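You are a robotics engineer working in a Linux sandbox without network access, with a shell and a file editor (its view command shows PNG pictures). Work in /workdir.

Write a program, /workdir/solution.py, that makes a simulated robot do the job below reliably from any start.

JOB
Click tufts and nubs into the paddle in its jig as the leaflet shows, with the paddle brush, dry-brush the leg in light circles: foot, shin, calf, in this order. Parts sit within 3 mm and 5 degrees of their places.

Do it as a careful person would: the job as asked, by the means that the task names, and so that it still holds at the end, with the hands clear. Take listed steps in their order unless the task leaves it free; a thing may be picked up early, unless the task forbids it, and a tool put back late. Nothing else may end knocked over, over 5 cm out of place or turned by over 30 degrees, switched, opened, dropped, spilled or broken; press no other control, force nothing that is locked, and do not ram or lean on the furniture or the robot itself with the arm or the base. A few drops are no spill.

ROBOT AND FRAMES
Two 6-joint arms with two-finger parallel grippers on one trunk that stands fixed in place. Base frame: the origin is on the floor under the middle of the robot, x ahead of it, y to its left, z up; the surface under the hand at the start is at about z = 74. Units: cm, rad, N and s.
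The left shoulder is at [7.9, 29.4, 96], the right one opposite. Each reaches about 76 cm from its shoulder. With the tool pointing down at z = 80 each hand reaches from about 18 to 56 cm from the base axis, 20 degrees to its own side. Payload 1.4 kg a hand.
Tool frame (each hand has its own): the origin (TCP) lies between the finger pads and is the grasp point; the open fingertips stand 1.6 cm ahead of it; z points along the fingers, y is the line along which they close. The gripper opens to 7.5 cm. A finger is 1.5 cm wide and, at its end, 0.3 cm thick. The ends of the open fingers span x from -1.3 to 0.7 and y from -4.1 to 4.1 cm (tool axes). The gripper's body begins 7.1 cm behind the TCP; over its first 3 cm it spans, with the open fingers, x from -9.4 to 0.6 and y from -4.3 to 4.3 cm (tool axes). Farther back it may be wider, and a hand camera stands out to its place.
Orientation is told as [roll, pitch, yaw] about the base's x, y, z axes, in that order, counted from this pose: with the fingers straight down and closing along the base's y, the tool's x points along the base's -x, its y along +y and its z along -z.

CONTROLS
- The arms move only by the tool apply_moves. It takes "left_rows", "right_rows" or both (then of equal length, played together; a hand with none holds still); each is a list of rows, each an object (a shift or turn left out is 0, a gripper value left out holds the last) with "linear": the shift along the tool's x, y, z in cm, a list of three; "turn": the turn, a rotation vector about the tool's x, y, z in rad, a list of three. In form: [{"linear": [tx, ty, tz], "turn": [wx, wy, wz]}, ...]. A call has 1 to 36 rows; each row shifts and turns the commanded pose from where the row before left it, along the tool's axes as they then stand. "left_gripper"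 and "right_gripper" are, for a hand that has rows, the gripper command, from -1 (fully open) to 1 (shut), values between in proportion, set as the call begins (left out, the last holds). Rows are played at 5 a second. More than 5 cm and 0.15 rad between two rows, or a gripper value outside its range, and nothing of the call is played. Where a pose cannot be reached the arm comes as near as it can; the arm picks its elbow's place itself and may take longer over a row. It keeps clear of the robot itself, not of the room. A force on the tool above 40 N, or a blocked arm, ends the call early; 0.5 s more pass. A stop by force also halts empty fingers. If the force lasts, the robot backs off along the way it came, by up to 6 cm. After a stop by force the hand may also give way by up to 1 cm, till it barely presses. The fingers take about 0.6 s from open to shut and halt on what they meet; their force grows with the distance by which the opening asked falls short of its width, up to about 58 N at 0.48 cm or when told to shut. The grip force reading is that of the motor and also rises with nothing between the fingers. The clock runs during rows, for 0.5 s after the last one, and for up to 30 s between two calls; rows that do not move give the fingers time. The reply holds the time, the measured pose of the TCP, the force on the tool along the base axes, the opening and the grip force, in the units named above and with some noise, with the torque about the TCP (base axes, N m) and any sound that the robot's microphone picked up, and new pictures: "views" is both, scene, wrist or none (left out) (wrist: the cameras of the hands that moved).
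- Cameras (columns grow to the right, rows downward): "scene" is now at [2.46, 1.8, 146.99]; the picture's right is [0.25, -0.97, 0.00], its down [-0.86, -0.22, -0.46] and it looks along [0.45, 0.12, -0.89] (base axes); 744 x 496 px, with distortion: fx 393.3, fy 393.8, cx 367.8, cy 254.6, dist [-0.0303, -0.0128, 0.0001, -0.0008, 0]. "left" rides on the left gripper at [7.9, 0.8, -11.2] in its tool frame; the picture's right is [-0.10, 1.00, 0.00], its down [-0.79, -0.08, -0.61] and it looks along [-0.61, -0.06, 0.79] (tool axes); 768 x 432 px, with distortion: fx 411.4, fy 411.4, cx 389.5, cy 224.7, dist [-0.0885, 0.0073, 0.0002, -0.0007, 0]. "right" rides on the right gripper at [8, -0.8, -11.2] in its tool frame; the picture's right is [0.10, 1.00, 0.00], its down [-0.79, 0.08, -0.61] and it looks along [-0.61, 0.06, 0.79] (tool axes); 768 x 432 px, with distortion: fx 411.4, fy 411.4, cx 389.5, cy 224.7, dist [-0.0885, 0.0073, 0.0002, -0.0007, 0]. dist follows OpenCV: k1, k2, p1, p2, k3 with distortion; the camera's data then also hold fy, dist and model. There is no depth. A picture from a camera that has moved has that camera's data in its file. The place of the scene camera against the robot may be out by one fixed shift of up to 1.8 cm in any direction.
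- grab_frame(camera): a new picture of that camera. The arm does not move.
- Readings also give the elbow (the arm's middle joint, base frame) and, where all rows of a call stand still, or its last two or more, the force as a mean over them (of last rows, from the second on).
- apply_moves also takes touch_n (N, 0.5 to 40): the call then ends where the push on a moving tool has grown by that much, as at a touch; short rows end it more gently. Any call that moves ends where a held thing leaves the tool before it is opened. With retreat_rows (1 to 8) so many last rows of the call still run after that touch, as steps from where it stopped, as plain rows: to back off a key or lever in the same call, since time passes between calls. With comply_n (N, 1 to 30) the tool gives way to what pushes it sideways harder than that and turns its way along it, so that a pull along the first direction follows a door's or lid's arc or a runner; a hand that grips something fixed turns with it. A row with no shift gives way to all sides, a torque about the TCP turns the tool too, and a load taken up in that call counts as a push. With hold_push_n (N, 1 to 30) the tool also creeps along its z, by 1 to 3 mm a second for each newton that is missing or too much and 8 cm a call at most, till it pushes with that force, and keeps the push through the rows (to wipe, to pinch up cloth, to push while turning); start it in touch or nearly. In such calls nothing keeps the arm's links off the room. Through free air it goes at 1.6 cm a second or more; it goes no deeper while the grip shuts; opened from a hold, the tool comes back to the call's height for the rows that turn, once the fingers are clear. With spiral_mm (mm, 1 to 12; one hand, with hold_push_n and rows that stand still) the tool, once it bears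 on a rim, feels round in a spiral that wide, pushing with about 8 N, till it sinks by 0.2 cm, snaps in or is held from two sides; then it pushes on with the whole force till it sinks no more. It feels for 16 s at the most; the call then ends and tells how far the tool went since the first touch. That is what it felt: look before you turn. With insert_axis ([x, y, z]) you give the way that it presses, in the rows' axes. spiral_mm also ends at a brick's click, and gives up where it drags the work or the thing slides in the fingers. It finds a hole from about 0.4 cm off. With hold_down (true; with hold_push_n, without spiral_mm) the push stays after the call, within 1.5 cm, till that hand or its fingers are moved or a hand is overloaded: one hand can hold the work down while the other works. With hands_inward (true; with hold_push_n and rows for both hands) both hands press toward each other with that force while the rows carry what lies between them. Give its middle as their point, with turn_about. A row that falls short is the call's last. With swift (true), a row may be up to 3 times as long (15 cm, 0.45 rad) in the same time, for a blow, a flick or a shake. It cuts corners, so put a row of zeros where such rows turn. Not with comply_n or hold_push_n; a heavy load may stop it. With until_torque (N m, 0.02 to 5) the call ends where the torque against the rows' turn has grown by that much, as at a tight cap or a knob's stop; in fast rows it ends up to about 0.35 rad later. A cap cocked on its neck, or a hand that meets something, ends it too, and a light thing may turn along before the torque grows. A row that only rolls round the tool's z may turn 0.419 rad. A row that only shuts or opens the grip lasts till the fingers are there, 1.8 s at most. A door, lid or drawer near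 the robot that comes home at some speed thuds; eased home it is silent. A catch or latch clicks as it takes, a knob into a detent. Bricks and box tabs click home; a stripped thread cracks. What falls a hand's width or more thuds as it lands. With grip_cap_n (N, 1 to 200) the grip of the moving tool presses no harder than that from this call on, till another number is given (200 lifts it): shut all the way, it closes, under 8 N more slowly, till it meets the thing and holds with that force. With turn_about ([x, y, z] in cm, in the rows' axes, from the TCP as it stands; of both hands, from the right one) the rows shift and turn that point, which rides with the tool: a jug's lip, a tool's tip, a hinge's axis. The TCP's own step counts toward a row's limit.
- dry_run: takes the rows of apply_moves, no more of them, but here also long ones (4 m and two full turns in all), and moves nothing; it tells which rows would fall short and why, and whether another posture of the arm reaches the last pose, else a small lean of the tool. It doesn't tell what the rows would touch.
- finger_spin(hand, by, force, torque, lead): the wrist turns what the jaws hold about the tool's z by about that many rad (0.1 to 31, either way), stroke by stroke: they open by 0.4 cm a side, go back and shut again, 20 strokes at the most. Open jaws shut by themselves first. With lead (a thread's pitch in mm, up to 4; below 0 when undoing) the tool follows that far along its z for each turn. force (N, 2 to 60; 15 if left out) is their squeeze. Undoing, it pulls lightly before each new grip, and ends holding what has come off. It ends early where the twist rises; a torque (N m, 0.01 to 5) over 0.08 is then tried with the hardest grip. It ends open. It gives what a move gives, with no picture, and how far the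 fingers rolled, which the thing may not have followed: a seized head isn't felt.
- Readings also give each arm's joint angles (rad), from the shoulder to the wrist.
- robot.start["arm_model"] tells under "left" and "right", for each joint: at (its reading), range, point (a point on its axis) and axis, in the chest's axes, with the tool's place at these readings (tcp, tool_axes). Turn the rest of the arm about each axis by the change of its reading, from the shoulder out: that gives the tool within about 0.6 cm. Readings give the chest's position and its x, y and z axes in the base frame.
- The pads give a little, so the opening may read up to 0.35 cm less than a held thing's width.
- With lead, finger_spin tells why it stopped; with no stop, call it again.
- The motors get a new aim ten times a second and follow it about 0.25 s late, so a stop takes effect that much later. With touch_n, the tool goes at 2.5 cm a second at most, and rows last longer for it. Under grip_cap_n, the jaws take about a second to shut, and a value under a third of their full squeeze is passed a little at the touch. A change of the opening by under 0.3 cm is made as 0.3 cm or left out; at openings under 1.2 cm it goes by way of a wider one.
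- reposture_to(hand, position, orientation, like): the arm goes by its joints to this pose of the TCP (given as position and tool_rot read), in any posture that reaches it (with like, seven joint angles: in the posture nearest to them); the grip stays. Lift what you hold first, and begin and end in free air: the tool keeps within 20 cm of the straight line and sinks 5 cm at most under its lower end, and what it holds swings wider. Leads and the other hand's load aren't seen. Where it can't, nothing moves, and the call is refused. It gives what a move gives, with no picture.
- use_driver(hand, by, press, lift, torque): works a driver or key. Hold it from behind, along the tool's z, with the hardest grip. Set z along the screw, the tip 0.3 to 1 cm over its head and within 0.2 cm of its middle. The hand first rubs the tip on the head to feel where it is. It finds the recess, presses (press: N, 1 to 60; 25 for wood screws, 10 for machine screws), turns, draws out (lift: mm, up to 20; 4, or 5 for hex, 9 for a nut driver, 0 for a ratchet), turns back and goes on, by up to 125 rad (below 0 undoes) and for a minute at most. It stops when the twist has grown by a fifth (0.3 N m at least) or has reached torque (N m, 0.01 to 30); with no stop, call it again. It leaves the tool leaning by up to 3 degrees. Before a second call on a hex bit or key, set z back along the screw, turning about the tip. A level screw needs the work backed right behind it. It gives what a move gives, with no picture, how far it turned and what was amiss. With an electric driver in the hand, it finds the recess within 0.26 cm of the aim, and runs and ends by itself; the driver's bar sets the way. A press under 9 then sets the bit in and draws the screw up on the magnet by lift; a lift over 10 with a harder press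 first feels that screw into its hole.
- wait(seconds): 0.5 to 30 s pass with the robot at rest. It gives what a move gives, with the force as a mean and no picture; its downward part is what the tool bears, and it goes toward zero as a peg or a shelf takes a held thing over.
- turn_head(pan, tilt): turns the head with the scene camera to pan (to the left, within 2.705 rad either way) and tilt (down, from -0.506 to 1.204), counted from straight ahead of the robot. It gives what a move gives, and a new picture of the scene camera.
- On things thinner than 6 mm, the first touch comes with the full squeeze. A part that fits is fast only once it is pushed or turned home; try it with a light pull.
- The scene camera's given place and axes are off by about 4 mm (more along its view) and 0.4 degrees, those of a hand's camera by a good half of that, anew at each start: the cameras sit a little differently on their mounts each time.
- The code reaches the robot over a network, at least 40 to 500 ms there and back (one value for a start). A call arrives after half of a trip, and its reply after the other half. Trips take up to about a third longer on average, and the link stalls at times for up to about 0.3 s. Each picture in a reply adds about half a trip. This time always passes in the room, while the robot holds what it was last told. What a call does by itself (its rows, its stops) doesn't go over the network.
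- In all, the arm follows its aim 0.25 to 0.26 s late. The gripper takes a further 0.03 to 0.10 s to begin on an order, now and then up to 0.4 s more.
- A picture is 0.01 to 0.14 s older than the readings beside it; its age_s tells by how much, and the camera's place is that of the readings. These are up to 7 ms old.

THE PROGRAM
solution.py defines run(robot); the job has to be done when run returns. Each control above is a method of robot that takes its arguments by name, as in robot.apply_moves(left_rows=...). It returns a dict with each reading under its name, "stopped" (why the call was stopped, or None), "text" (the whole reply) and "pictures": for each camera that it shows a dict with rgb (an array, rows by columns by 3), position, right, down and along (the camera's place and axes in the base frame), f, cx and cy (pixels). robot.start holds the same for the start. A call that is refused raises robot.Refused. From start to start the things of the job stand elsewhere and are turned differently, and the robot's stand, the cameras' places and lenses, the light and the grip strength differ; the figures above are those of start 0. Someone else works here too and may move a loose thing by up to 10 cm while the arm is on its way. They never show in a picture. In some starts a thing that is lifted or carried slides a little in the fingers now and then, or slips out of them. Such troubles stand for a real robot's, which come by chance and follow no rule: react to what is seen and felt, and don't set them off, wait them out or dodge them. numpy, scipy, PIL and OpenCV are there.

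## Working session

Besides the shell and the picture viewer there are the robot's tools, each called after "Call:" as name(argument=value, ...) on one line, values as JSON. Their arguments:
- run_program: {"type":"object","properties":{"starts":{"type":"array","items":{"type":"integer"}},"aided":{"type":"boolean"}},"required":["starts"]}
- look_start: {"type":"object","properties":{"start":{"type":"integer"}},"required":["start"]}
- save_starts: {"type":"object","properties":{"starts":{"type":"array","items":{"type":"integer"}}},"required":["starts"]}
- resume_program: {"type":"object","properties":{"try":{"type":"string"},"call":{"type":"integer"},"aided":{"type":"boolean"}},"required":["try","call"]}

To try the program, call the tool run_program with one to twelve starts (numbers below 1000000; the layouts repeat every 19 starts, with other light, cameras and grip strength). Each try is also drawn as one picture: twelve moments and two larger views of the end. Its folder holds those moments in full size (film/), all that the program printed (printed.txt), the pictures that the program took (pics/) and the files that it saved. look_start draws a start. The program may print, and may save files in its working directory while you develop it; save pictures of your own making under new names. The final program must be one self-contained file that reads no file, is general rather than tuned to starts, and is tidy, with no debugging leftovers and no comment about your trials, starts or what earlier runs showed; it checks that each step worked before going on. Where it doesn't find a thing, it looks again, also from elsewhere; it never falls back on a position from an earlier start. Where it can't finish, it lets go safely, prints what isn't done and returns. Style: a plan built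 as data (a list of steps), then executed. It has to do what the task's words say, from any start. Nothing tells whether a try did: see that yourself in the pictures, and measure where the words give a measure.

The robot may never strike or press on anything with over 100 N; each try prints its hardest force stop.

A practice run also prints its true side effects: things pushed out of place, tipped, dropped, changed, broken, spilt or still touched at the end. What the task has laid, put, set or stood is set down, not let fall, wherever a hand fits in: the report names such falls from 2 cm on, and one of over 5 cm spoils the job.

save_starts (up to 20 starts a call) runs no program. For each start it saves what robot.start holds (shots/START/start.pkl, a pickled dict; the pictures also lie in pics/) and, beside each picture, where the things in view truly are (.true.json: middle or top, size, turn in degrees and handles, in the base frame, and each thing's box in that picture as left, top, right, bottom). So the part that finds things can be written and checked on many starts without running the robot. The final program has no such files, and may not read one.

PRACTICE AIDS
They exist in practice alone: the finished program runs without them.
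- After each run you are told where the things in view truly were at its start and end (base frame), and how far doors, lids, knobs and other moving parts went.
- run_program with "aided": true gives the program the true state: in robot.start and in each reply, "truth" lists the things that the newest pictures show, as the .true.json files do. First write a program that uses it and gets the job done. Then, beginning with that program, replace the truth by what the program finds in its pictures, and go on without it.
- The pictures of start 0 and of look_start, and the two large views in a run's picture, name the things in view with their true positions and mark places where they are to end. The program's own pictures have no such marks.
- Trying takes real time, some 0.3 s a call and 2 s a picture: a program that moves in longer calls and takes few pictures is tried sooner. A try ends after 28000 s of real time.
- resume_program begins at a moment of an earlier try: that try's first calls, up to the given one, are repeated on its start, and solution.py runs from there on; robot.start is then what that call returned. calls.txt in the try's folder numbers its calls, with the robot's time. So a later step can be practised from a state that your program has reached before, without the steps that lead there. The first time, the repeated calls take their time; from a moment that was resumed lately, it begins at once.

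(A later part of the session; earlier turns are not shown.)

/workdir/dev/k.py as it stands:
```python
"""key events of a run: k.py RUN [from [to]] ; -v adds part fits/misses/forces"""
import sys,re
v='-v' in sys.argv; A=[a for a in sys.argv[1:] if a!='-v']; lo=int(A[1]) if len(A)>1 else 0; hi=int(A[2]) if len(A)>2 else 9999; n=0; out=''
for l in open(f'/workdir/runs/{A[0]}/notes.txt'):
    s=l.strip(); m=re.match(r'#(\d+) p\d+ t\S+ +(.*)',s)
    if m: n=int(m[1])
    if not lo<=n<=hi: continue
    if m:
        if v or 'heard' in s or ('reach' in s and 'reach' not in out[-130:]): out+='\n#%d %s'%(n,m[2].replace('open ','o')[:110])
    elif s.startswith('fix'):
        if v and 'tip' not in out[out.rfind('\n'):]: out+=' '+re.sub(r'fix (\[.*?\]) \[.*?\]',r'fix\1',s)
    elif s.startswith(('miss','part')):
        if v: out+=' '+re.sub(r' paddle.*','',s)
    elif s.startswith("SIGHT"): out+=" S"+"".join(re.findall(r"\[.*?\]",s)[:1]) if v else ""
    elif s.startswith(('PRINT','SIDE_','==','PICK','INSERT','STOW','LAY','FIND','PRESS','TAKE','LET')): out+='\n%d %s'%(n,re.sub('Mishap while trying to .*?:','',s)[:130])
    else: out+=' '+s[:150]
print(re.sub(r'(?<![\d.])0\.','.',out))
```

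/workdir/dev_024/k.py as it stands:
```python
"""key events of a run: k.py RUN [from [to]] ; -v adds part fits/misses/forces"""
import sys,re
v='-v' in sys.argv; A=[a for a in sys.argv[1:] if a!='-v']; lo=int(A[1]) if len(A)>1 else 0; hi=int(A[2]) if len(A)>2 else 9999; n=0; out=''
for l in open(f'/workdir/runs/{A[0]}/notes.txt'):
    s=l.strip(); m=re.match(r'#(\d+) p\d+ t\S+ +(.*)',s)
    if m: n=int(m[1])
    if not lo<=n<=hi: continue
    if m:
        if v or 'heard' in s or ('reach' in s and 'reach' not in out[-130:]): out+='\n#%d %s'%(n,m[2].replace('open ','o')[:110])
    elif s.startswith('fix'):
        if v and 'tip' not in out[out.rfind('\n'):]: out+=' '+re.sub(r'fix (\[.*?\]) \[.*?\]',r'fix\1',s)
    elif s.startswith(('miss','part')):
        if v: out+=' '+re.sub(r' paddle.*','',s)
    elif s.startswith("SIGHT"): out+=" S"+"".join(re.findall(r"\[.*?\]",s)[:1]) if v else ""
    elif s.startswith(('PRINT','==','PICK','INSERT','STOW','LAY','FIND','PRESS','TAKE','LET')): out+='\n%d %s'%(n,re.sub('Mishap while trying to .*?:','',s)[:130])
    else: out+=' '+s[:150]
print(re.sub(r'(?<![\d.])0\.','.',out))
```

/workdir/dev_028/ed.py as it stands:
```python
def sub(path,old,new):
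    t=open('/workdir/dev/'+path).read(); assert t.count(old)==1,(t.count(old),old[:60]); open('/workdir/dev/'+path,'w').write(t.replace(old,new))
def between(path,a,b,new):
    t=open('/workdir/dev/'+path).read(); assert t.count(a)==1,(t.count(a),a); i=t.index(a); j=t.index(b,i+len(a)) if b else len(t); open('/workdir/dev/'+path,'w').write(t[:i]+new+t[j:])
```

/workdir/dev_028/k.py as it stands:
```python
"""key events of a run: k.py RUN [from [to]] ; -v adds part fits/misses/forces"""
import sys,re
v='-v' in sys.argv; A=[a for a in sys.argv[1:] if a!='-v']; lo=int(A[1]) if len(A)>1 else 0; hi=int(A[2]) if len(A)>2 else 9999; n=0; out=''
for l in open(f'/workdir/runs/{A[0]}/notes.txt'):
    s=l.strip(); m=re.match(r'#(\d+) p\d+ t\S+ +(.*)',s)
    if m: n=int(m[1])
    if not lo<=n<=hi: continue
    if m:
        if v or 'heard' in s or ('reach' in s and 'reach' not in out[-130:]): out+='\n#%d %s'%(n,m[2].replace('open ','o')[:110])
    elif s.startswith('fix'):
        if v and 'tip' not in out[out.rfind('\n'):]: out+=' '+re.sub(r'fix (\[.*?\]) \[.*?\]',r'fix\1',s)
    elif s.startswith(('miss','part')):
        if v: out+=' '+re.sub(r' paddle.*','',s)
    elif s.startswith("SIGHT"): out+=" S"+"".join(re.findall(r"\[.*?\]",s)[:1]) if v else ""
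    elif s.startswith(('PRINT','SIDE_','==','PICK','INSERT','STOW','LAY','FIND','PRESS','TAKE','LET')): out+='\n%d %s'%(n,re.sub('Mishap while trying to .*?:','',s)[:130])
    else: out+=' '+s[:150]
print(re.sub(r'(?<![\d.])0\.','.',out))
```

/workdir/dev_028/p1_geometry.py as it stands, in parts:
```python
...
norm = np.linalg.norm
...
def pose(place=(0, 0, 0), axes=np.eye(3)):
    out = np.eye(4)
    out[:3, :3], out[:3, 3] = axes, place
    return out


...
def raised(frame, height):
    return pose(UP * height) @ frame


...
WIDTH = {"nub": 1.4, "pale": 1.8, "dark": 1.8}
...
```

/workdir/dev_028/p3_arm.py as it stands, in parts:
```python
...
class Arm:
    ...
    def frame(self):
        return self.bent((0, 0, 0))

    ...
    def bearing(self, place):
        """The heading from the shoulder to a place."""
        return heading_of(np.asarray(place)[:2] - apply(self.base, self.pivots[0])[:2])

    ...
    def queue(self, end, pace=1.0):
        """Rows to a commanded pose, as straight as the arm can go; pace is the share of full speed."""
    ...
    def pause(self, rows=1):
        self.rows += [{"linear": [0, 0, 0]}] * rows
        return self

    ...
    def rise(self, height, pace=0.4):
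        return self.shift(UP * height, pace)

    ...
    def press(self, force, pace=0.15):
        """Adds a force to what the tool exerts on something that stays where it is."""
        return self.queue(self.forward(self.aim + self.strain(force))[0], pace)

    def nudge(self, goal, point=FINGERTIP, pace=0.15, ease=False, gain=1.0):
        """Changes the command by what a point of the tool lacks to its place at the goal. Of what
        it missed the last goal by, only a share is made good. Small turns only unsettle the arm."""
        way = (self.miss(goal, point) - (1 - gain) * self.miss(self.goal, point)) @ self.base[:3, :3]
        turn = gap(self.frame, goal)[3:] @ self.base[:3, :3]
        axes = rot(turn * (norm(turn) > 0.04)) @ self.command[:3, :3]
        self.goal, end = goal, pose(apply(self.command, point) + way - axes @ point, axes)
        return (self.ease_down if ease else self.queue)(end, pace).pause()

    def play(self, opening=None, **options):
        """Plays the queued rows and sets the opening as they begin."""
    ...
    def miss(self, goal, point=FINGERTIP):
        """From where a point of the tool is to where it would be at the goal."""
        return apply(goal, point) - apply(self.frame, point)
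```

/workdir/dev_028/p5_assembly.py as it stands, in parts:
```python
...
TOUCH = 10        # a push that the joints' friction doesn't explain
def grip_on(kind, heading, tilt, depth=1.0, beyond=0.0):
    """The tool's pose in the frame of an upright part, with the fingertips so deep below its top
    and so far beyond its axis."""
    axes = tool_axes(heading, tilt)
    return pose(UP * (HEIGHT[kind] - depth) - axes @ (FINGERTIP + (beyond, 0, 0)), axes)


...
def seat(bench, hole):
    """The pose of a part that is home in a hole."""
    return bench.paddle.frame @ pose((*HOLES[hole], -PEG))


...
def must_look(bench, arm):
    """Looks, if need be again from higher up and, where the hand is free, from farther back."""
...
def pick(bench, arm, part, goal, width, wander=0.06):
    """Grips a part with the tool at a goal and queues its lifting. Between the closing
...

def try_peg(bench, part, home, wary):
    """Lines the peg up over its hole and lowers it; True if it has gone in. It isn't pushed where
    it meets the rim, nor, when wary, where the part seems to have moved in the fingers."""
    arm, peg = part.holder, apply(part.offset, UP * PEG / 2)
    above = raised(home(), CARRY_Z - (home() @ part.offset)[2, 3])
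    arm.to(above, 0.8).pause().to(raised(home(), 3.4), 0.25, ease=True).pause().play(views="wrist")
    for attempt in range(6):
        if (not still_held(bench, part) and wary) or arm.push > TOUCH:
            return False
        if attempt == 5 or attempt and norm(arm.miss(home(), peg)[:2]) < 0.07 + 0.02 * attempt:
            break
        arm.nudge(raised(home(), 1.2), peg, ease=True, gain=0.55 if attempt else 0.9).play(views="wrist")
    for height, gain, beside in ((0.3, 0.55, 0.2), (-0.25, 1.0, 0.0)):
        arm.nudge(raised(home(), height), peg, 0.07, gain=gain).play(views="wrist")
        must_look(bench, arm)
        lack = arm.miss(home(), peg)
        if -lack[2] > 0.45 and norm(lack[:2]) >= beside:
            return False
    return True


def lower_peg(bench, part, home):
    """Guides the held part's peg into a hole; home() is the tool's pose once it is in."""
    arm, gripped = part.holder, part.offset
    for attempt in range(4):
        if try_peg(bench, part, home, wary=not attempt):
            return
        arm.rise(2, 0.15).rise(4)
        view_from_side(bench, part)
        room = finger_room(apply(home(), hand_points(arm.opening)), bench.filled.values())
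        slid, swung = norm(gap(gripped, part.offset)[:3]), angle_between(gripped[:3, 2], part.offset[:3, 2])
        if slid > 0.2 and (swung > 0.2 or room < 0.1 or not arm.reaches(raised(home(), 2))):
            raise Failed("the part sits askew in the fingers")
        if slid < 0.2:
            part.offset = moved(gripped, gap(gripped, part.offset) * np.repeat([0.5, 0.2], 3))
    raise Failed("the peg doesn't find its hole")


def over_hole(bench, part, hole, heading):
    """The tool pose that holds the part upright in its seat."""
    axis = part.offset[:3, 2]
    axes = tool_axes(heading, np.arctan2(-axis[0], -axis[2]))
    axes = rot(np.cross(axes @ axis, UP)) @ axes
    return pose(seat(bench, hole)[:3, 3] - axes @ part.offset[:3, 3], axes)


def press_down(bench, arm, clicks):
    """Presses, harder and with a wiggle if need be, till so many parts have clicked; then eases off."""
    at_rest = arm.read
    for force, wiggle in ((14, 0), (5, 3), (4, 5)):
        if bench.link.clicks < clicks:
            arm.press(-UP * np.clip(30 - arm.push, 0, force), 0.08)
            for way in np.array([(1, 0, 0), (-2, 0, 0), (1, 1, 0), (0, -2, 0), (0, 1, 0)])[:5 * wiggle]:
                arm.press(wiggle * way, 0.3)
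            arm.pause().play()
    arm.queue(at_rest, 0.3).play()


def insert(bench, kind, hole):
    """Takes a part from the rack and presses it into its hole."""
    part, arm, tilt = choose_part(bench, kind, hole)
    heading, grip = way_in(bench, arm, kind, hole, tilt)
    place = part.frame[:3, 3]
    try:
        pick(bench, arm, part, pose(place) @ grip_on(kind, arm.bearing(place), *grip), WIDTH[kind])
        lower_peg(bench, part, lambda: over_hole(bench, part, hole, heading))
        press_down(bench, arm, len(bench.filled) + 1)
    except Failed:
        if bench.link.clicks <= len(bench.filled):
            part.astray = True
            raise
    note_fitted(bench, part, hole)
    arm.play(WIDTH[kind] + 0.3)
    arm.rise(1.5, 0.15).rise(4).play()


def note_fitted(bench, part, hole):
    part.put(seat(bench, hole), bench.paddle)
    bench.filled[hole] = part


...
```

```bash
cd /workdir; python3 - <<'E'
import sys; sys.path.insert(0,'dev')
from ed import *
sub('p3_arm.py','''    def nudge(self,''','''    def wiggle(self, force):
        """Leans with a force to each of four sides in turn."""
        for way in np.array([(1, 0, 0), (-2, 0, 0), (1, 1, 0), (0, -2, 0), (0, 1, 0)]):
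            self.press(force * way, 0.3).pause()
        return self

    def nudge(self,''')
sub('p5_assembly.py','''def try_peg(bench''','''def feel_in(bench, arm, home, peg):
    """Wiggles a peg that has caught on the edge of its hole; how far it ends above and beside its seat."""
    for force in (2, 3, 0):
        must_look(bench, arm)
        lack = arm.miss(home(), peg)
        above, beside = -lack[2], norm(lack[:2])
        if not force or above < 0.35 or beside > 0.25 or arm.push < TOUCH / 3:
            return above, beside
        arm.wiggle(force).play(views="wrist")


def try_peg(bench''')
between('p5_assembly.py','''    for height, gain, beside in ((0.3''','''def lower_peg''','''    for height, gain in ((0.3, 0.55), (-0.25, 1.0)):
        arm.nudge(raised(home(), height), peg, 0.07, gain=gain).play(views="wrist")
        above, beside = feel_in(bench, arm, home, peg)
        if above > 0.45 and (height < 0 or beside > 0.2 or arm.push > TOUCH / 2):
            return False
    return True


''')
sub('p5_assembly.py','''    arm, gripped = part.holder, part.offset
    for attempt in range(4):
        if try_peg(bench, part, home, wary=not attempt):
            return
        arm.rise''','''    arm, gripped, clicks = part.holder, part.offset, bench.link.clicks
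    for attempt in range(4):
        if try_peg(bench, part, home, wary=not attempt):
            return
        arm.queue(arm.read, 0.15).pause().play()
        if bench.link.clicks > clicks:          # a jammed peg may snap in as the push is eased
            return
        arm.rise''')
sub('p5_assembly.py','''            for way in np.array([(1, 0, 0), (-2, 0, 0), (1, 1, 0), (0, -2, 0), (0, 1, 0)])[:5 * wiggle]:
                arm.press(wiggle * way, 0.3)
            arm.pause().play()''','''            (arm.wiggle(wiggle) if wiggle else arm.pause()).play()''')
sub('p5_assembly.py','((14, 0), (5, 3), (4, 5))','((14, 0), (5, 3), (4, 4))')
between('p5_assembly.py','''    place = part.frame[:3, 3]
    try:''','''    note_fitted(bench, part, hole)
    arm.play''','''    place = part.frame[:3, 3]

    def home():
        return over_hole(bench, part, hole, heading)

    try:
        pick(bench, arm, part, pose(place) @ grip_on(kind, arm.bearing(place), *grip), WIDTH[kind])
        lower_peg(bench, part, home)
        press_down(bench, arm, len(bench.filled) + 1)
    except Failed:
        if bench.link.clicks <= len(bench.filled):
            part.astray = True
            raise
    if arm.miss(home())[2] < -0.3:              # the paddle has come up with the part
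        arm.rise(arm.miss(home())[2], 0.1).pause().play()
''')
E
sed -n '/^def insert/,/^def note_f/p' dev/p5_assembly.py; cat dev/p6_brush.py
```

```text
def insert(bench, kind, hole):
    """Takes a part from the rack and presses it into its hole."""
    part, arm, tilt = choose_part(bench, kind, hole)
    heading, grip = way_in(bench, arm, kind, hole, tilt)
    place = part.frame[:3, 3]

    def home():
        return over_hole(bench, part, hole, heading)

    try:
        pick(bench, arm, part, pose(place) @ grip_on(kind, arm.bearing(place), *grip), WIDTH[kind])
        lower_peg(bench, part, home)
        press_down(bench, arm, len(bench.filled) + 1)
    except Failed:
        if bench.link.clicks <= len(bench.filled):
            part.astray = True
            raise
    if arm.miss(home())[2] < -0.3:              # the paddle has come up with the part
        arm.rise(arm.miss(home())[2], 0.1).pause().play()
    note_fitted(bench, part, hole)
    arm.play(WIDTH[kind] + 0.3)
    arm.rise(1.5, 0.15).rise(4).play()


def note_fitted(bench, part, hole):
# ---------------------------------------------------------------- handling the brush

HANDLE_Z = -0.8                       # the handle's middle, from the paddle's face
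ROUND_HANDLE = 4.7                    # the opening with which a hand comes to the handle
FACE_DOWN = rot([np.pi, 0, 0])

# Tool poses in the paddle's frame, the way from which the hand comes, and the opening it reads.
# The back grip leans far, so the soft wrist cushions the bristles and doesn't dig them in.
Grip = namedtuple("Grip", "tool way width")
FACE_GRIP = Grip(pose((-15.5, 0, HANDLE_Z), tool_axes(0, 0.4)), UP, 2.34)
BACK_GRIP = Grip(pose((-13.5, 0, HANDLE_Z), FACE_DOWN @ tool_axes(np.pi, -0.75)), -UP, 2.34)
NECK_GRIP = Grip(pose((-7.3, 0, HANDLE_Z), rot(UP * 0.25) @ rot([-np.pi / 2, 0, 0])), np.array([0, -1, 0]), 1.5)


def holding(brush, grip, distance=0.0):
    """The tool's pose for a grip on the brush at a pose, or so far short of it."""
    return brush @ pose(grip.way * distance) @ grip.tool


def meeting_place(bench, grip):
    """The brush's pose at which the hands pass it to each other: flat, or hanging for the back grip."""
    axes = rot(UP * -0.6) @ rot([-0.25, 0, 0]) @ rot([0, 1.8 * (grip is BACK_GRIP), 0])
    return bench.right.base @ pose(bench.right.pivots[0] + (34, 38, 6.5), axes) @ pose(-NECK_GRIP.tool[:3, 3])


def carry(bench, frame, pace=0.6, ease=False):
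    """Queues a move of the held brush to a pose."""
    return bench.paddle.holder.to(frame @ inverse(bench.paddle.offset), pace, ease)


def find_brush(bench, arm, reaches=(45, 9), freedom=(0.5, 0.03)):
    """Corrects from a hand's picture where the brush is; False if it isn't seen."""
    bench.view, bench.viewer = bench.link.view(arm.side), arm
    brush = bench.paddle
    solids = bench.brush_solids(arm.camera[:3, 3])
    hands = bench.other(arm).fingers + arm.fingers
    middle = start = brush.frame @ pose((-10, 0, HANDLE_Z))
    for reach in reaches:
        fit = bench.fit(placed(solids, middle @ inverse(start)), middle, freedom, reach, front=hands)
        middle = fit.frame
    if fit.support > 0.5:
        brush.put(middle @ inverse(start) @ brush.frame, brush.holder)
    return fit.support > 0.5


def close_on_handle(bench, arm, grip):
    """Grips the handle; then the hand that held it before lets go."""
    brush, giver = bench.paddle, bench.paddle.holder
    arm.pause(2).play(0)
    if abs(arm.opening - grip.width) > 0.35:
        raise Failed(f"the {arm.side} hand missed the handle")
    slid = gap(pose(), inverse(arm.frame) @ holding(brush.frame, grip)) * (1, 0, 1, 0, 1, 0)
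    brush.put(arm.frame @ moved(pose(), slid) @ inverse(grip.tool), arm)
    brush.astray, bench.grip = False, grip
    if giver:
        giver.play(ROUND_HANDLE)


def take_brush(bench):
    """Takes the brush up from where it lies, as deep between the fingers as there is room."""
    arm, brush = bench.left, bench.paddle

    def goal():
        relief = Relief(scenery(bench, brush))
        tools = [raised(brush.frame @ FACE_GRIP.tool, height) for height in np.arange(0, 1.5, 0.1)]
        return next((tool for tool in tools if relief.clears(raised(tool, -0.1), ROUND_HANDLE)), tools[-1])

    if brush.astray:
        find_stray_brush(bench)
    if brush.frame[2, 2] < 0.7 or not arm.reaches(goal()):
        raise Failed("the brush lies so that the hand can't take it")
    park(bench, bench.right)
    for height, pace in ((8, 0.8), (3, 0.4)):
        arm.to(raised(goal(), height), pace).pause().play(ROUND_HANDLE, views="wrist")
        must_look(bench, arm)
        if brush.astray:
            find_brush(bench, arm, (21, 6))
    arm.nudge(goal()).play(views="wrist")
    bench.look(arm)
    close_on_handle(bench, arm, FACE_GRIP)
    arm.rise(2, 0.15).rise(3).pause().play(views="wrist")
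    bench.look(arm)
    find_brush(bench, arm, (12, 6))


def take_over(bench, arm, grip, distance):
    """A hand comes from a distance to the brush, as its camera shows it, and takes it from the other."""
    brush = bench.paddle
    arm.to(holding(brush.frame, grip, distance), 0.5).pause().play(ROUND_HANDLE, views="wrist")
    if not find_brush(bench, arm):
        raise Failed(f"the {arm.side} hand's camera doesn't find the brush")
    for _ in range(3):
        arm.nudge(holding(brush.frame, grip), pace=0.3).play(views="wrist")
        find_brush(bench, arm, (9,))
        if norm(arm.miss(holding(brush.frame, grip))) < 0.4:
            break
    close_on_handle(bench, arm, grip)


def hold_brush(bench, grip):
    """Gets the brush into the left hand with a grip. To turn it over, the right hand takes it
    by its neck and swings it round for the left to grip anew."""
    left, right, brush = bench.left, bench.right, bench.paddle
    if not brush.holder:
        take_brush(bench)
    if bench.grip is grip:
        return
    if brush.holder is left:
        old = bench.grip
        if old is BACK_GRIP:
            hold_over_foot(bench)
        else:
            left.rise(8, 0.8)
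        carry(bench, meeting_place(bench, old)).pause().play()
        right.to(holding(brush.frame, NECK_GRIP, 14))
        take_over(bench, right, NECK_GRIP, 6)
        left.to(holding(brush.frame, old, 4), 0.4).pause()
    left.to(holding(meeting_place(bench, FACE_GRIP) @ pose((-10, 0, 0)), FACE_GRIP, 3), 0.7).play(ROUND_HANDLE)
    carry(bench, meeting_place(bench, grip)).pause().play()
    find_brush(bench, left)
    take_over(bench, left, grip, 4)
    right.to(holding(brush.frame, NECK_GRIP, 5), 0.4).to(holding(brush.frame, NECK_GRIP, 14)).play()
    park(bench, right)
    if grip is BACK_GRIP:
        hold_over_foot(bench)


def lies_in_jig(brush):
    """The jig leaves the paddle more play along the handle than across it."""
    change = gap(IN_JIG, brush.frame)
    return norm(change[:3] * (0.7, 1, 1)) < 0.55 and norm(change[3:5]) < 0.06


def put_back(bench):
    """Lays the brush into its jig. Low down it hides the jig, so the last bit goes by the readings."""
    arm, brush = bench.left, bench.paddle
    hold_brush(bench, FACE_GRIP)
    for height in (10, 5):
        carry(bench, raised(IN_JIG, height), ease=height < 10).pause().play(views="wrist")
        must_look(bench, arm)
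        find_brush(bench, arm, (21, 6))
    for height in (3.5, 2.2, 1.3, -0.1):
        arm.nudge(raised(IN_JIG, height) @ inverse(brush.offset), brush.offset[:3, 3], ease=height > 2).play()
        if height > 3:
            bench.look(arm)
    brush.put(IN_JIG)
    brush.lose()
    arm.play(ROUND_HANDLE)
    arm.rise(5).to(holding(IN_JIG @ pose((9, 0, 0)), FACE_GRIP, 11), 0.7).pause().play(views="wrist")
    must_look(bench, arm)
    if not (find_brush(bench, arm, (21, 6)) and lies_in_jig(brush)):
        raise Failed("the brush doesn't lie flat in its jig")
    brush.astray = False
```

```bash
cd /workdir; grep -n "PRINT" runs/028_start113/notes.txt; cat runs/028_start113/printed.txt; n=$(grep -B12 "PRINT Mis" runs/028_start113/notes.txt | grep -o "#[0-9]*" | tail -1 | tr -d '#'); python3 dev/k.py 028_start113 $((n-14)) $((n+22)) -v | cut -c1-250
```

```text
610:PRINT Mishap while trying to turn the bristles down: stopped in row 6 (right hand): the held thing left the tool.
821:PRINT Done.
Mishap while trying to turn the bristles down: stopped in row 6 (right hand): the held thing left the tool.
Done.

#173 turn_head
173 == take the brush
173 TAKE_BRUSH
#174 L11 o4.74 F[.1, 1.0, 1.0] fix[-.07 .12 -.33] tip [-15.01 .18 83.64] sup .84
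#175 L4 o4.74 F[-.3, -.2, 1.7] fix[.04 -.10 -.04] tip [-14.76 .17 78.82] sup .79 miss [.31 -.04 -2.84]
#176 L6 o4.74 F[-.6, -.1, 2.7] fix[-.10 -.01 .08] tip [-14.50 .13 76.17] sup .77 TRUTH [39.8, 15.3, 77.4] 0 [76.6, 78.2] dir [1.00 -.02 .00] mine [-6.55 .08 77.40] .0 [1.00 -.01 .00]
#177 L2 o2.34 F[-.3, .1, 2.4] GRIP [-.06 -.00 .16 .00 -.06 -.00]
#178 L6 o2.34 F[.4, 1.4, -4.5] fix[-.03 .33 -.01] tip [-14.68 .30 80.73] sup .8 BRUSH True .91 [-.08 -.03 -.21 -.21 1.74 -.24] TRUTH [39.5, 15.3, 81.6] 3 [80.1, 83.0] dir [1.00 -.02 -.04] mine [-6.83 .20 81.60] 2.4 [1.00 -.01 -.04]
178 == turn the bristles down
#179 L12 o2.34 F[-3.0, .3, -1.8]
179 TAKE_OVER
#180 R29 o4.70 F[-2.0, -2.2, 1.6] BRUSH True .81 [.14 -.45 .48 1.54 .86 -.27] TRUTH [40.3, 8.3, 98.1] 13 [96.2, 100.0] dir [.83 -.55 -.02] mine [-5.77 -7.04 98.60] 12.2 [.84 -.55 -.02] miss [3.29 4.61 -.37]
#181 R6 o4.70 F[-2.2, -3.1, .9] BRUSH True .54 [-.01 .09 -.21 -1.04 -.01 -.27] TRUTH [40.3, 8.3, 98.1] 13 [96.1, 100.0] dir [.83 -.55 -.02] mine [-5.77 -7.02 98.37] 13.2 [.83 -.55 -.02] miss [-.15 -.02 -1.13]
#182 R2 o4.70 F[-.1, -1.1, 2.7] BRUSH True .61 [.00 -.22 .04 1.19 .05 1.11] TRUTH [40.3, 8.3, 98.1] 13 [96.1, 100.0] dir [.83 -.55 -.02] mine [-5.84 -7.13 98.45] 12.0 [.84 -.54 -.03] miss [-.02 -.04 .65]
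#183 R3 o4.70 F[-.5, .2, 2.1] BRUSH True .58 [.12 .03 -.03 -.20 -.07 -.26] TRUTH [40.3, 8.3, 98.1] 13 [96.1, 100.0] dir [.83 -.55 -.02] mine [-5.74 -7.19 98.42] 12.2 [.84 -.54 -.02] miss [-.02 -.04 -.02] TRUTH [40.3, 8.3, 98.1] 13 [96.1, 100.0] dir [
#184 R2 o1.50 F[.0, .4, 2.2]
#185 L1 o4.74 F[-1.9, .8, -1.4] GRIP [.04 .03 .00 -.00 -.00 -.43]
#186 L8 o4.74 F[1.1, -.5, 1.0]
#187 R23 o.00 F[-1.7, -2.6, 1.0] heard: thud | stopped in row 6 (right hand): the held thing left the tool; the co
187 PRINT  stopped in row 6 (right hand): the held thing left the tool. RECOVER
#188 L1 o5.73 F[.4, -.7, .9]
#189 L5 o5.73 F[-2.5, -1.3, -2.1]
#190 L10 o5.73 F[-2.3, -.7, -1.3]
#191 R1 o.99 F[.7, .3, -1.5]
#192 R23 o.99 F[-3.4, 1.6, -1.5]
#193 turn_head
193 == turn the bristles down
193 TAKE_BRUSH
193 FIND_STRAY_BRUSH
#194 turn_head S[-6.99 10.54 80.77]
#195 L9 o7.49 F[-1.2, .5, .5] fix[-.10 -.32 .14] tip [-11.75 7.53 89.57] sup .8 BRUSH False .18 [.00 .00 .00 .00 .00 .00] TRUTH [46.8, 14.2, 78.5] 6 [76.4, 80.6] dir [.50 -.86 -.07] mine [-.67 1.29 79.00] 180.0 [-.25 .97 .00]
#196 L9 o7.49 F[-2.0, -1.6, -1.0]
#197 turn_head S[2.66 -5.18 77.00]
#198 L11 o7.49 F[-2.4, 1.0, -.5] fix[-.17 -.07 .05] tip [-6.19 -.23 89.20] sup .74 BRUSH True .88 [-.21 -.98 1.46 4.99 4.55 3.57] TRUTH [46.8, 14.2, 78.5] 6 [76.4, 80.6] dir [.50 -.86 -.07] mine [.37 -1.09 78.64] 6.8 [.50 -.86 -.08]
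#199 L7 o4.70 F[-3.2, .3, -.5] fix[-.01 .10 .04] tip [-3.53 6.39 86.00] sup .81 BRUSH True .89 [-.13 .11 -.07 -.15 -.46 .08] TRUTH [46.8, 14.2, 78.5] 6 [76.4, 80.6] dir [.50 -.86 -.07] mine [.41 -.92 78.61] 6.4 [.50 -.86 -.07]
#200 L4 o4.70 F[.0, -.2, 1.5] fix[.10 .03 .01] tip [-3.31 6.54 81.16] sup .76 BRUSH True .88 [.03 -.00 -.08 -.19 -.29 -.04] TRUTH [46.8, 14.2, 78.5] 6 [76.4, 80.6] dir [.50 -.86 -.07] mine [.42 -.95 78.54] 6.1 [.50 -.86 -.06] miss [-.20 -.56 -3.53]
#201 L7 o4.70 F[-1.6, 1.3, 1.6] fix[.14 .20 -.07] tip [-3.08 6.25 77.36] sup .78 TRUTH [46.8, 14.2, 78.5] 6 [76.4, 80.6] dir [.50 -.86 -.07] mine [.42 -.95 78.54] 6.1 [.50 -.86 -.06]
#202 L2 o2.34 F[.6, -.2, 1.7] GRIP [.04 .00 -.34 -.00 .15 .00]
#203 L6 o2.34 F[.5, .9, -4.0] fix[-.19 -.07 .01] tip [-3.67 6.36 81.98] sup .69 BRUSH True .93 [.17 -.09 -.06 -.55 -.21 -.99] TRUTH [46.7, 14.4, 83.0] 6 [80.8, 85.2] dir [.49 -.87 -.09] mine [.35 -.72 83.10] 6.2 [.51 -.86 -.07]
#204 L12 o2.34 F[-1.3, 1.0, -3.6]
204 TAKE_OVER
#205 R29 o4.70 F[-1.2, -2.7, .2] BRUSH True .78 [.42 -.05 .36 .32 1.80 -.19] TRUTH [41.3, 8.6, 97.9] 13 [95.8, 100.0] dir [.83 -.55 -.03] mine [-4.61 -6.88 98.33] 12.8 [.83 -.56 -.03] miss [3.95 5.01 -.73]
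#206 R6 o4.70 F[-2.9, -3.7, 1.1] BRUSH True .57 [-.08 .16 -.18 -.89 -.11 -.18] TRUTH [41.3, 8.6, 97.9] 13 [95.8, 100.0] dir [.83 -.55 -.03] mine [-4.63 -6.76 98.13] 13.7 [.83 -.56 -.03] miss [-.20 -.21 -.91]
#207 R3 o4.70 F[.4, -1.0, .4] BRUSH True .72 [.06 -.25 .08 .98 .08 1.06] TRUTH [41.3, 8.6, 97.9] 13 [95.9, 100.0] dir [.83 -.55 -.03] mine [-4.67 -6.92 98.25] 12.7 [.84 -.55 -.04] miss [-.02 -.17 .04] TRUTH [41.3, 8.6, 97.9] 13 [95.9, 100.0] dir [.83
#208 R2 o1.50 F[-.9, -1.1, .5]
#209 L1 o4.74 F[.3, -.2, -.9] GRIP [-.07 .16 .00 .00 -.00 -1.25]
```

```bash
cd /workdir; cat dev/p7_leg.py; grep -h FLAKY runs/028_*/notes.txt
```

```text
# ---------------------------------------------------------------- brushing the leg

BRISTLES = np.array([0.5, 0, HEIGHT["pale"] - PEG])    # the middle of their ends, in the paddle's frame
CIRCLE = 5.6                                           # the label asks for over 4 cm across
LIGHT_FORCES = (2.5, 3.0, 3.0, 3.5, 3.5)               # round after round; the label allows 8 N


def fit_leg(bench, leg, reaches):
    """Corrects where the leg lies, and how the hand stands above it, from the newest picture."""
    arm = bench.viewer
    tool, shown = arm.frame, pose()
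    for reach in reaches:
        fit = bench.fit(placed(LEG, shown @ leg), tool, (1, 0.04), reach, front=bench.layers()[2], spacing=6.0)
        shown = fit.frame @ inverse(tool) @ shown
    if fit.support > 0.65:
        seen = shown @ leg
        bench.leg = pose((*seen[:2, 3], SKIN_Z), rot(UP * heading_of(seen[:3, 0])))
        arm.correct(bench.leg @ inverse(seen) @ tool)
    return fit.support > 0.65


def look_at_leg(bench):
    arm = bench.left
    bench.view, bench.viewer = bench.link.view(arm.side), arm
    return fit_leg(bench, bench.leg, (12, 6)) or fit_leg(bench, bench.leg, (33, 12, 6))


def speckle(bench, patch):
    """How speckled a patch is in the newest hand picture; bare skin is smooth."""
    steps = np.arange(-1.2, 1.3, 0.2)
    grid = np.stack(np.meshgrid(steps, steps, [0]), -1)[:, :, 0] + PATCHES[patch]
    light = bench.view.sample(bench.view.project(apply(inverse(bench.viewer.camera) @ bench.leg, grid)))[..., 0]
    return np.percentile(np.abs(np.diff(light)), 85) / light.mean()


def brushing(bench, patch, height, aside=(0, 0)):
    """The brush's pose with its bristles level, so high above a patch and so far beside it."""
    spot = apply(bench.leg, PATCHES[patch])
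    axes = rot(UP * (bench.left.bearing(spot) - 1.05)) @ FACE_DOWN
    return pose(spot + UP * height + axes @ ((*aside, 0) - BRISTLES), axes)


def find_leg(bench):
    for view, board in overviews(bench):
        bench.leg = leg_in(view, board)
        if bench.leg is not None:
            return


def hold_over_foot(bench):
    """The way between the leg and the hands' meeting place leads through here."""
    carry(bench, brushing(bench, "foot", 14, (5, 0)), 0.8).play()


def inspect(bench, patch):
    """Holds the brush aside to look at a patch; True if it is flaky."""
    for attempt in range(3):
        if attempt:
            find_leg(bench)
        carry(bench, brushing(bench, patch, 7 + 2 * attempt, (10, 6))).pause().play(views="wrist")
        if look_at_leg(bench):
            return speckle(bench, patch) > 0.06
    raise Failed("the hand camera doesn't find the leg")


def touch_skin(bench, start, sag):
    """Lowers the brush till the skin holds it back, and so learns how it is pitched in the hand."""
    arm, brush = bench.left, bench.paddle
    for height in np.arange(2.0, -4.1, -0.5):
        arm.step_to(arm.joints_for(raised(start, height) @ inverse(brush.offset))[0] + sag)
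        arm.pause().play()
        reached = apply(brush.frame, BRISTLES)[2] - SKIN_Z
        if reached - height > 0.45:
            lever = np.cross(arm.frame[:3, 1], apply(brush.frame, BRISTLES) - arm.frame[:3, 3])[2]
            brush.offset = pose(axes=rot([0, -reached / lever, 0])) @ brush.offset
            return
    raise Failed("the bristles don't meet the skin")


def brush_patch(bench, patch):
    """Brushes a patch in circles till its flakes are gone."""
    arm, brush = bench.left, bench.paddle

    def on_circle(angle, height=0.0):
        return pose(rot(UP * angle)[:, 0] * CIRCLE / 2) @ brushing(bench, patch, height)

    hold_brush(bench, BACK_GRIP)
    inspect(bench, patch)
    for force in LIGHT_FORCES:
        carry(bench, on_circle(0, 5)).pause()
        carry(bench, on_circle(0, 3), 0.3).pause().play(views="wrist")
        if not look_at_leg(bench):
            arm.rise(4)
            inspect(bench, patch)
            continue
        sag = arm.aim - arm.joints
        touch_skin(bench, on_circle(0), sag)
        for angle in np.linspace(0, 8 * np.pi, 72):
            push = force * (0.5 * rot(UP * angle)[:, 1] - UP)
            arm.step_to(arm.joints_for(on_circle(angle) @ inverse(brush.offset))[0] + sag
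                        + arm.strain(push, apply(brush.offset, BRISTLES)))
        arm.play()
        arm.rise(5)
        if not inspect(bench, patch):
            return
    raise Failed("the flakes don't come off")


      FLAKY foot 19.21 [19.2, 11.2, 10.2]
      FLAKY foot 0.88 [0.9, 5.0, 8.3]
      FLAKY shin 19.45 [16.6, 19.5, 30.5]
      FLAKY shin 2.38 [25.1, 2.4, 31.3]
      FLAKY calf 28.68 [7.9, 1.6, 28.7]
      FLAKY calf 2.29 [7.5, 1.5, 2.3]
      FLAKY foot 13.46 [13.5, 16.7, 1.7]
      FLAKY foot 1.3 [1.3, 28.4, 1.1]
      FLAKY shin 17.42 [8.4, 17.4, 22.1]
      FLAKY shin 2.19 [6.5, 2.2, 21.3]
      FLAKY calf 23.4 [0.6, 2.1, 23.4]
      FLAKY calf 1.68 [0.7, 2.1, 1.7]
      FLAKY foot 14.63 [14.6, 19.3, 2.7]
      FLAKY foot 2.59 [2.6, 19.3, 1.9]
      FLAKY shin 15.82 [7.1, 15.8, 19.5]
      FLAKY shin 2.05 [8.1, 2.1, 18.8]
      FLAKY calf 20.42 [1.5, 2.2, 20.4]
      FLAKY calf 3.48 [1.4, 2.4, 3.5]
      FLAKY foot 13.66 [13.7, 7.3, 2.9]
      FLAKY foot 2.28 [2.3, 9.3, 2.5]
      FLAKY shin 14.82 [2.0, 14.8, 25.5]
      FLAKY shin 2.18 [11.6, 2.2, 25.2]
      FLAKY calf 23.09 [8.7, 2.5, 23.1]
      FLAKY calf 2.47 [8.6, 2.5, 2.5]
      FLAKY foot 16.78 [16.8, 31.8, 1.9]
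      FLAKY foot 1.91 [1.9, 29.8, 2.0]
      FLAKY shin 20.02 [8.9, 20.0, 27.7]
      FLAKY shin 2.18 [8.1, 2.2, 25.6]
      FLAKY calf 25.53 [0.8, 1.8, 25.5]
      FLAKY calf 2.82 [0.9, 2.2, 2.8]
      FLAKY foot 20.53 [20.5, 27.9, 2.8]
      FLAKY foot 2.62 [2.6, 27.6, 1.5]
      FLAKY shin 20.92 [16.1, 20.9, 29.4]
      FLAKY shin 2.62 [13.5, 2.6, 30.9]
      FLAKY calf 28.71 [1.5, 2.3, 28.7]
      FLAKY calf 3.81 [1.4, 2.4, 3.8]
      FLAKY foot 19.24 [19.2, 23.0, 23.8]
      FLAKY foot 2.39 [2.4, 23.3, 25.1]
      FLAKY shin 22.25 [1.9, 22.3, 22.8]
      FLAKY shin 3.34 [1.9, 3.3, 23.7]
      FLAKY calf 26.8 [1.3, 2.5, 26.8]
      FLAKY calf 3.97 [1.6, 2.4, 4.0]
      FLAKY foot 18.52 [18.5, 4.9, 6.8]
      FLAKY foot 0.98 [1.0, 2.6, 8.8]
      FLAKY shin 19.41 [17.6, 19.4, 28.4]
      FLAKY shin 2.63 [30.4, 2.6, 26.5]
      FLAKY calf 28.43 [6.5, 1.6, 28.4]
      FLAKY calf 2.85 [0.8, 0.9, 2.8]
```

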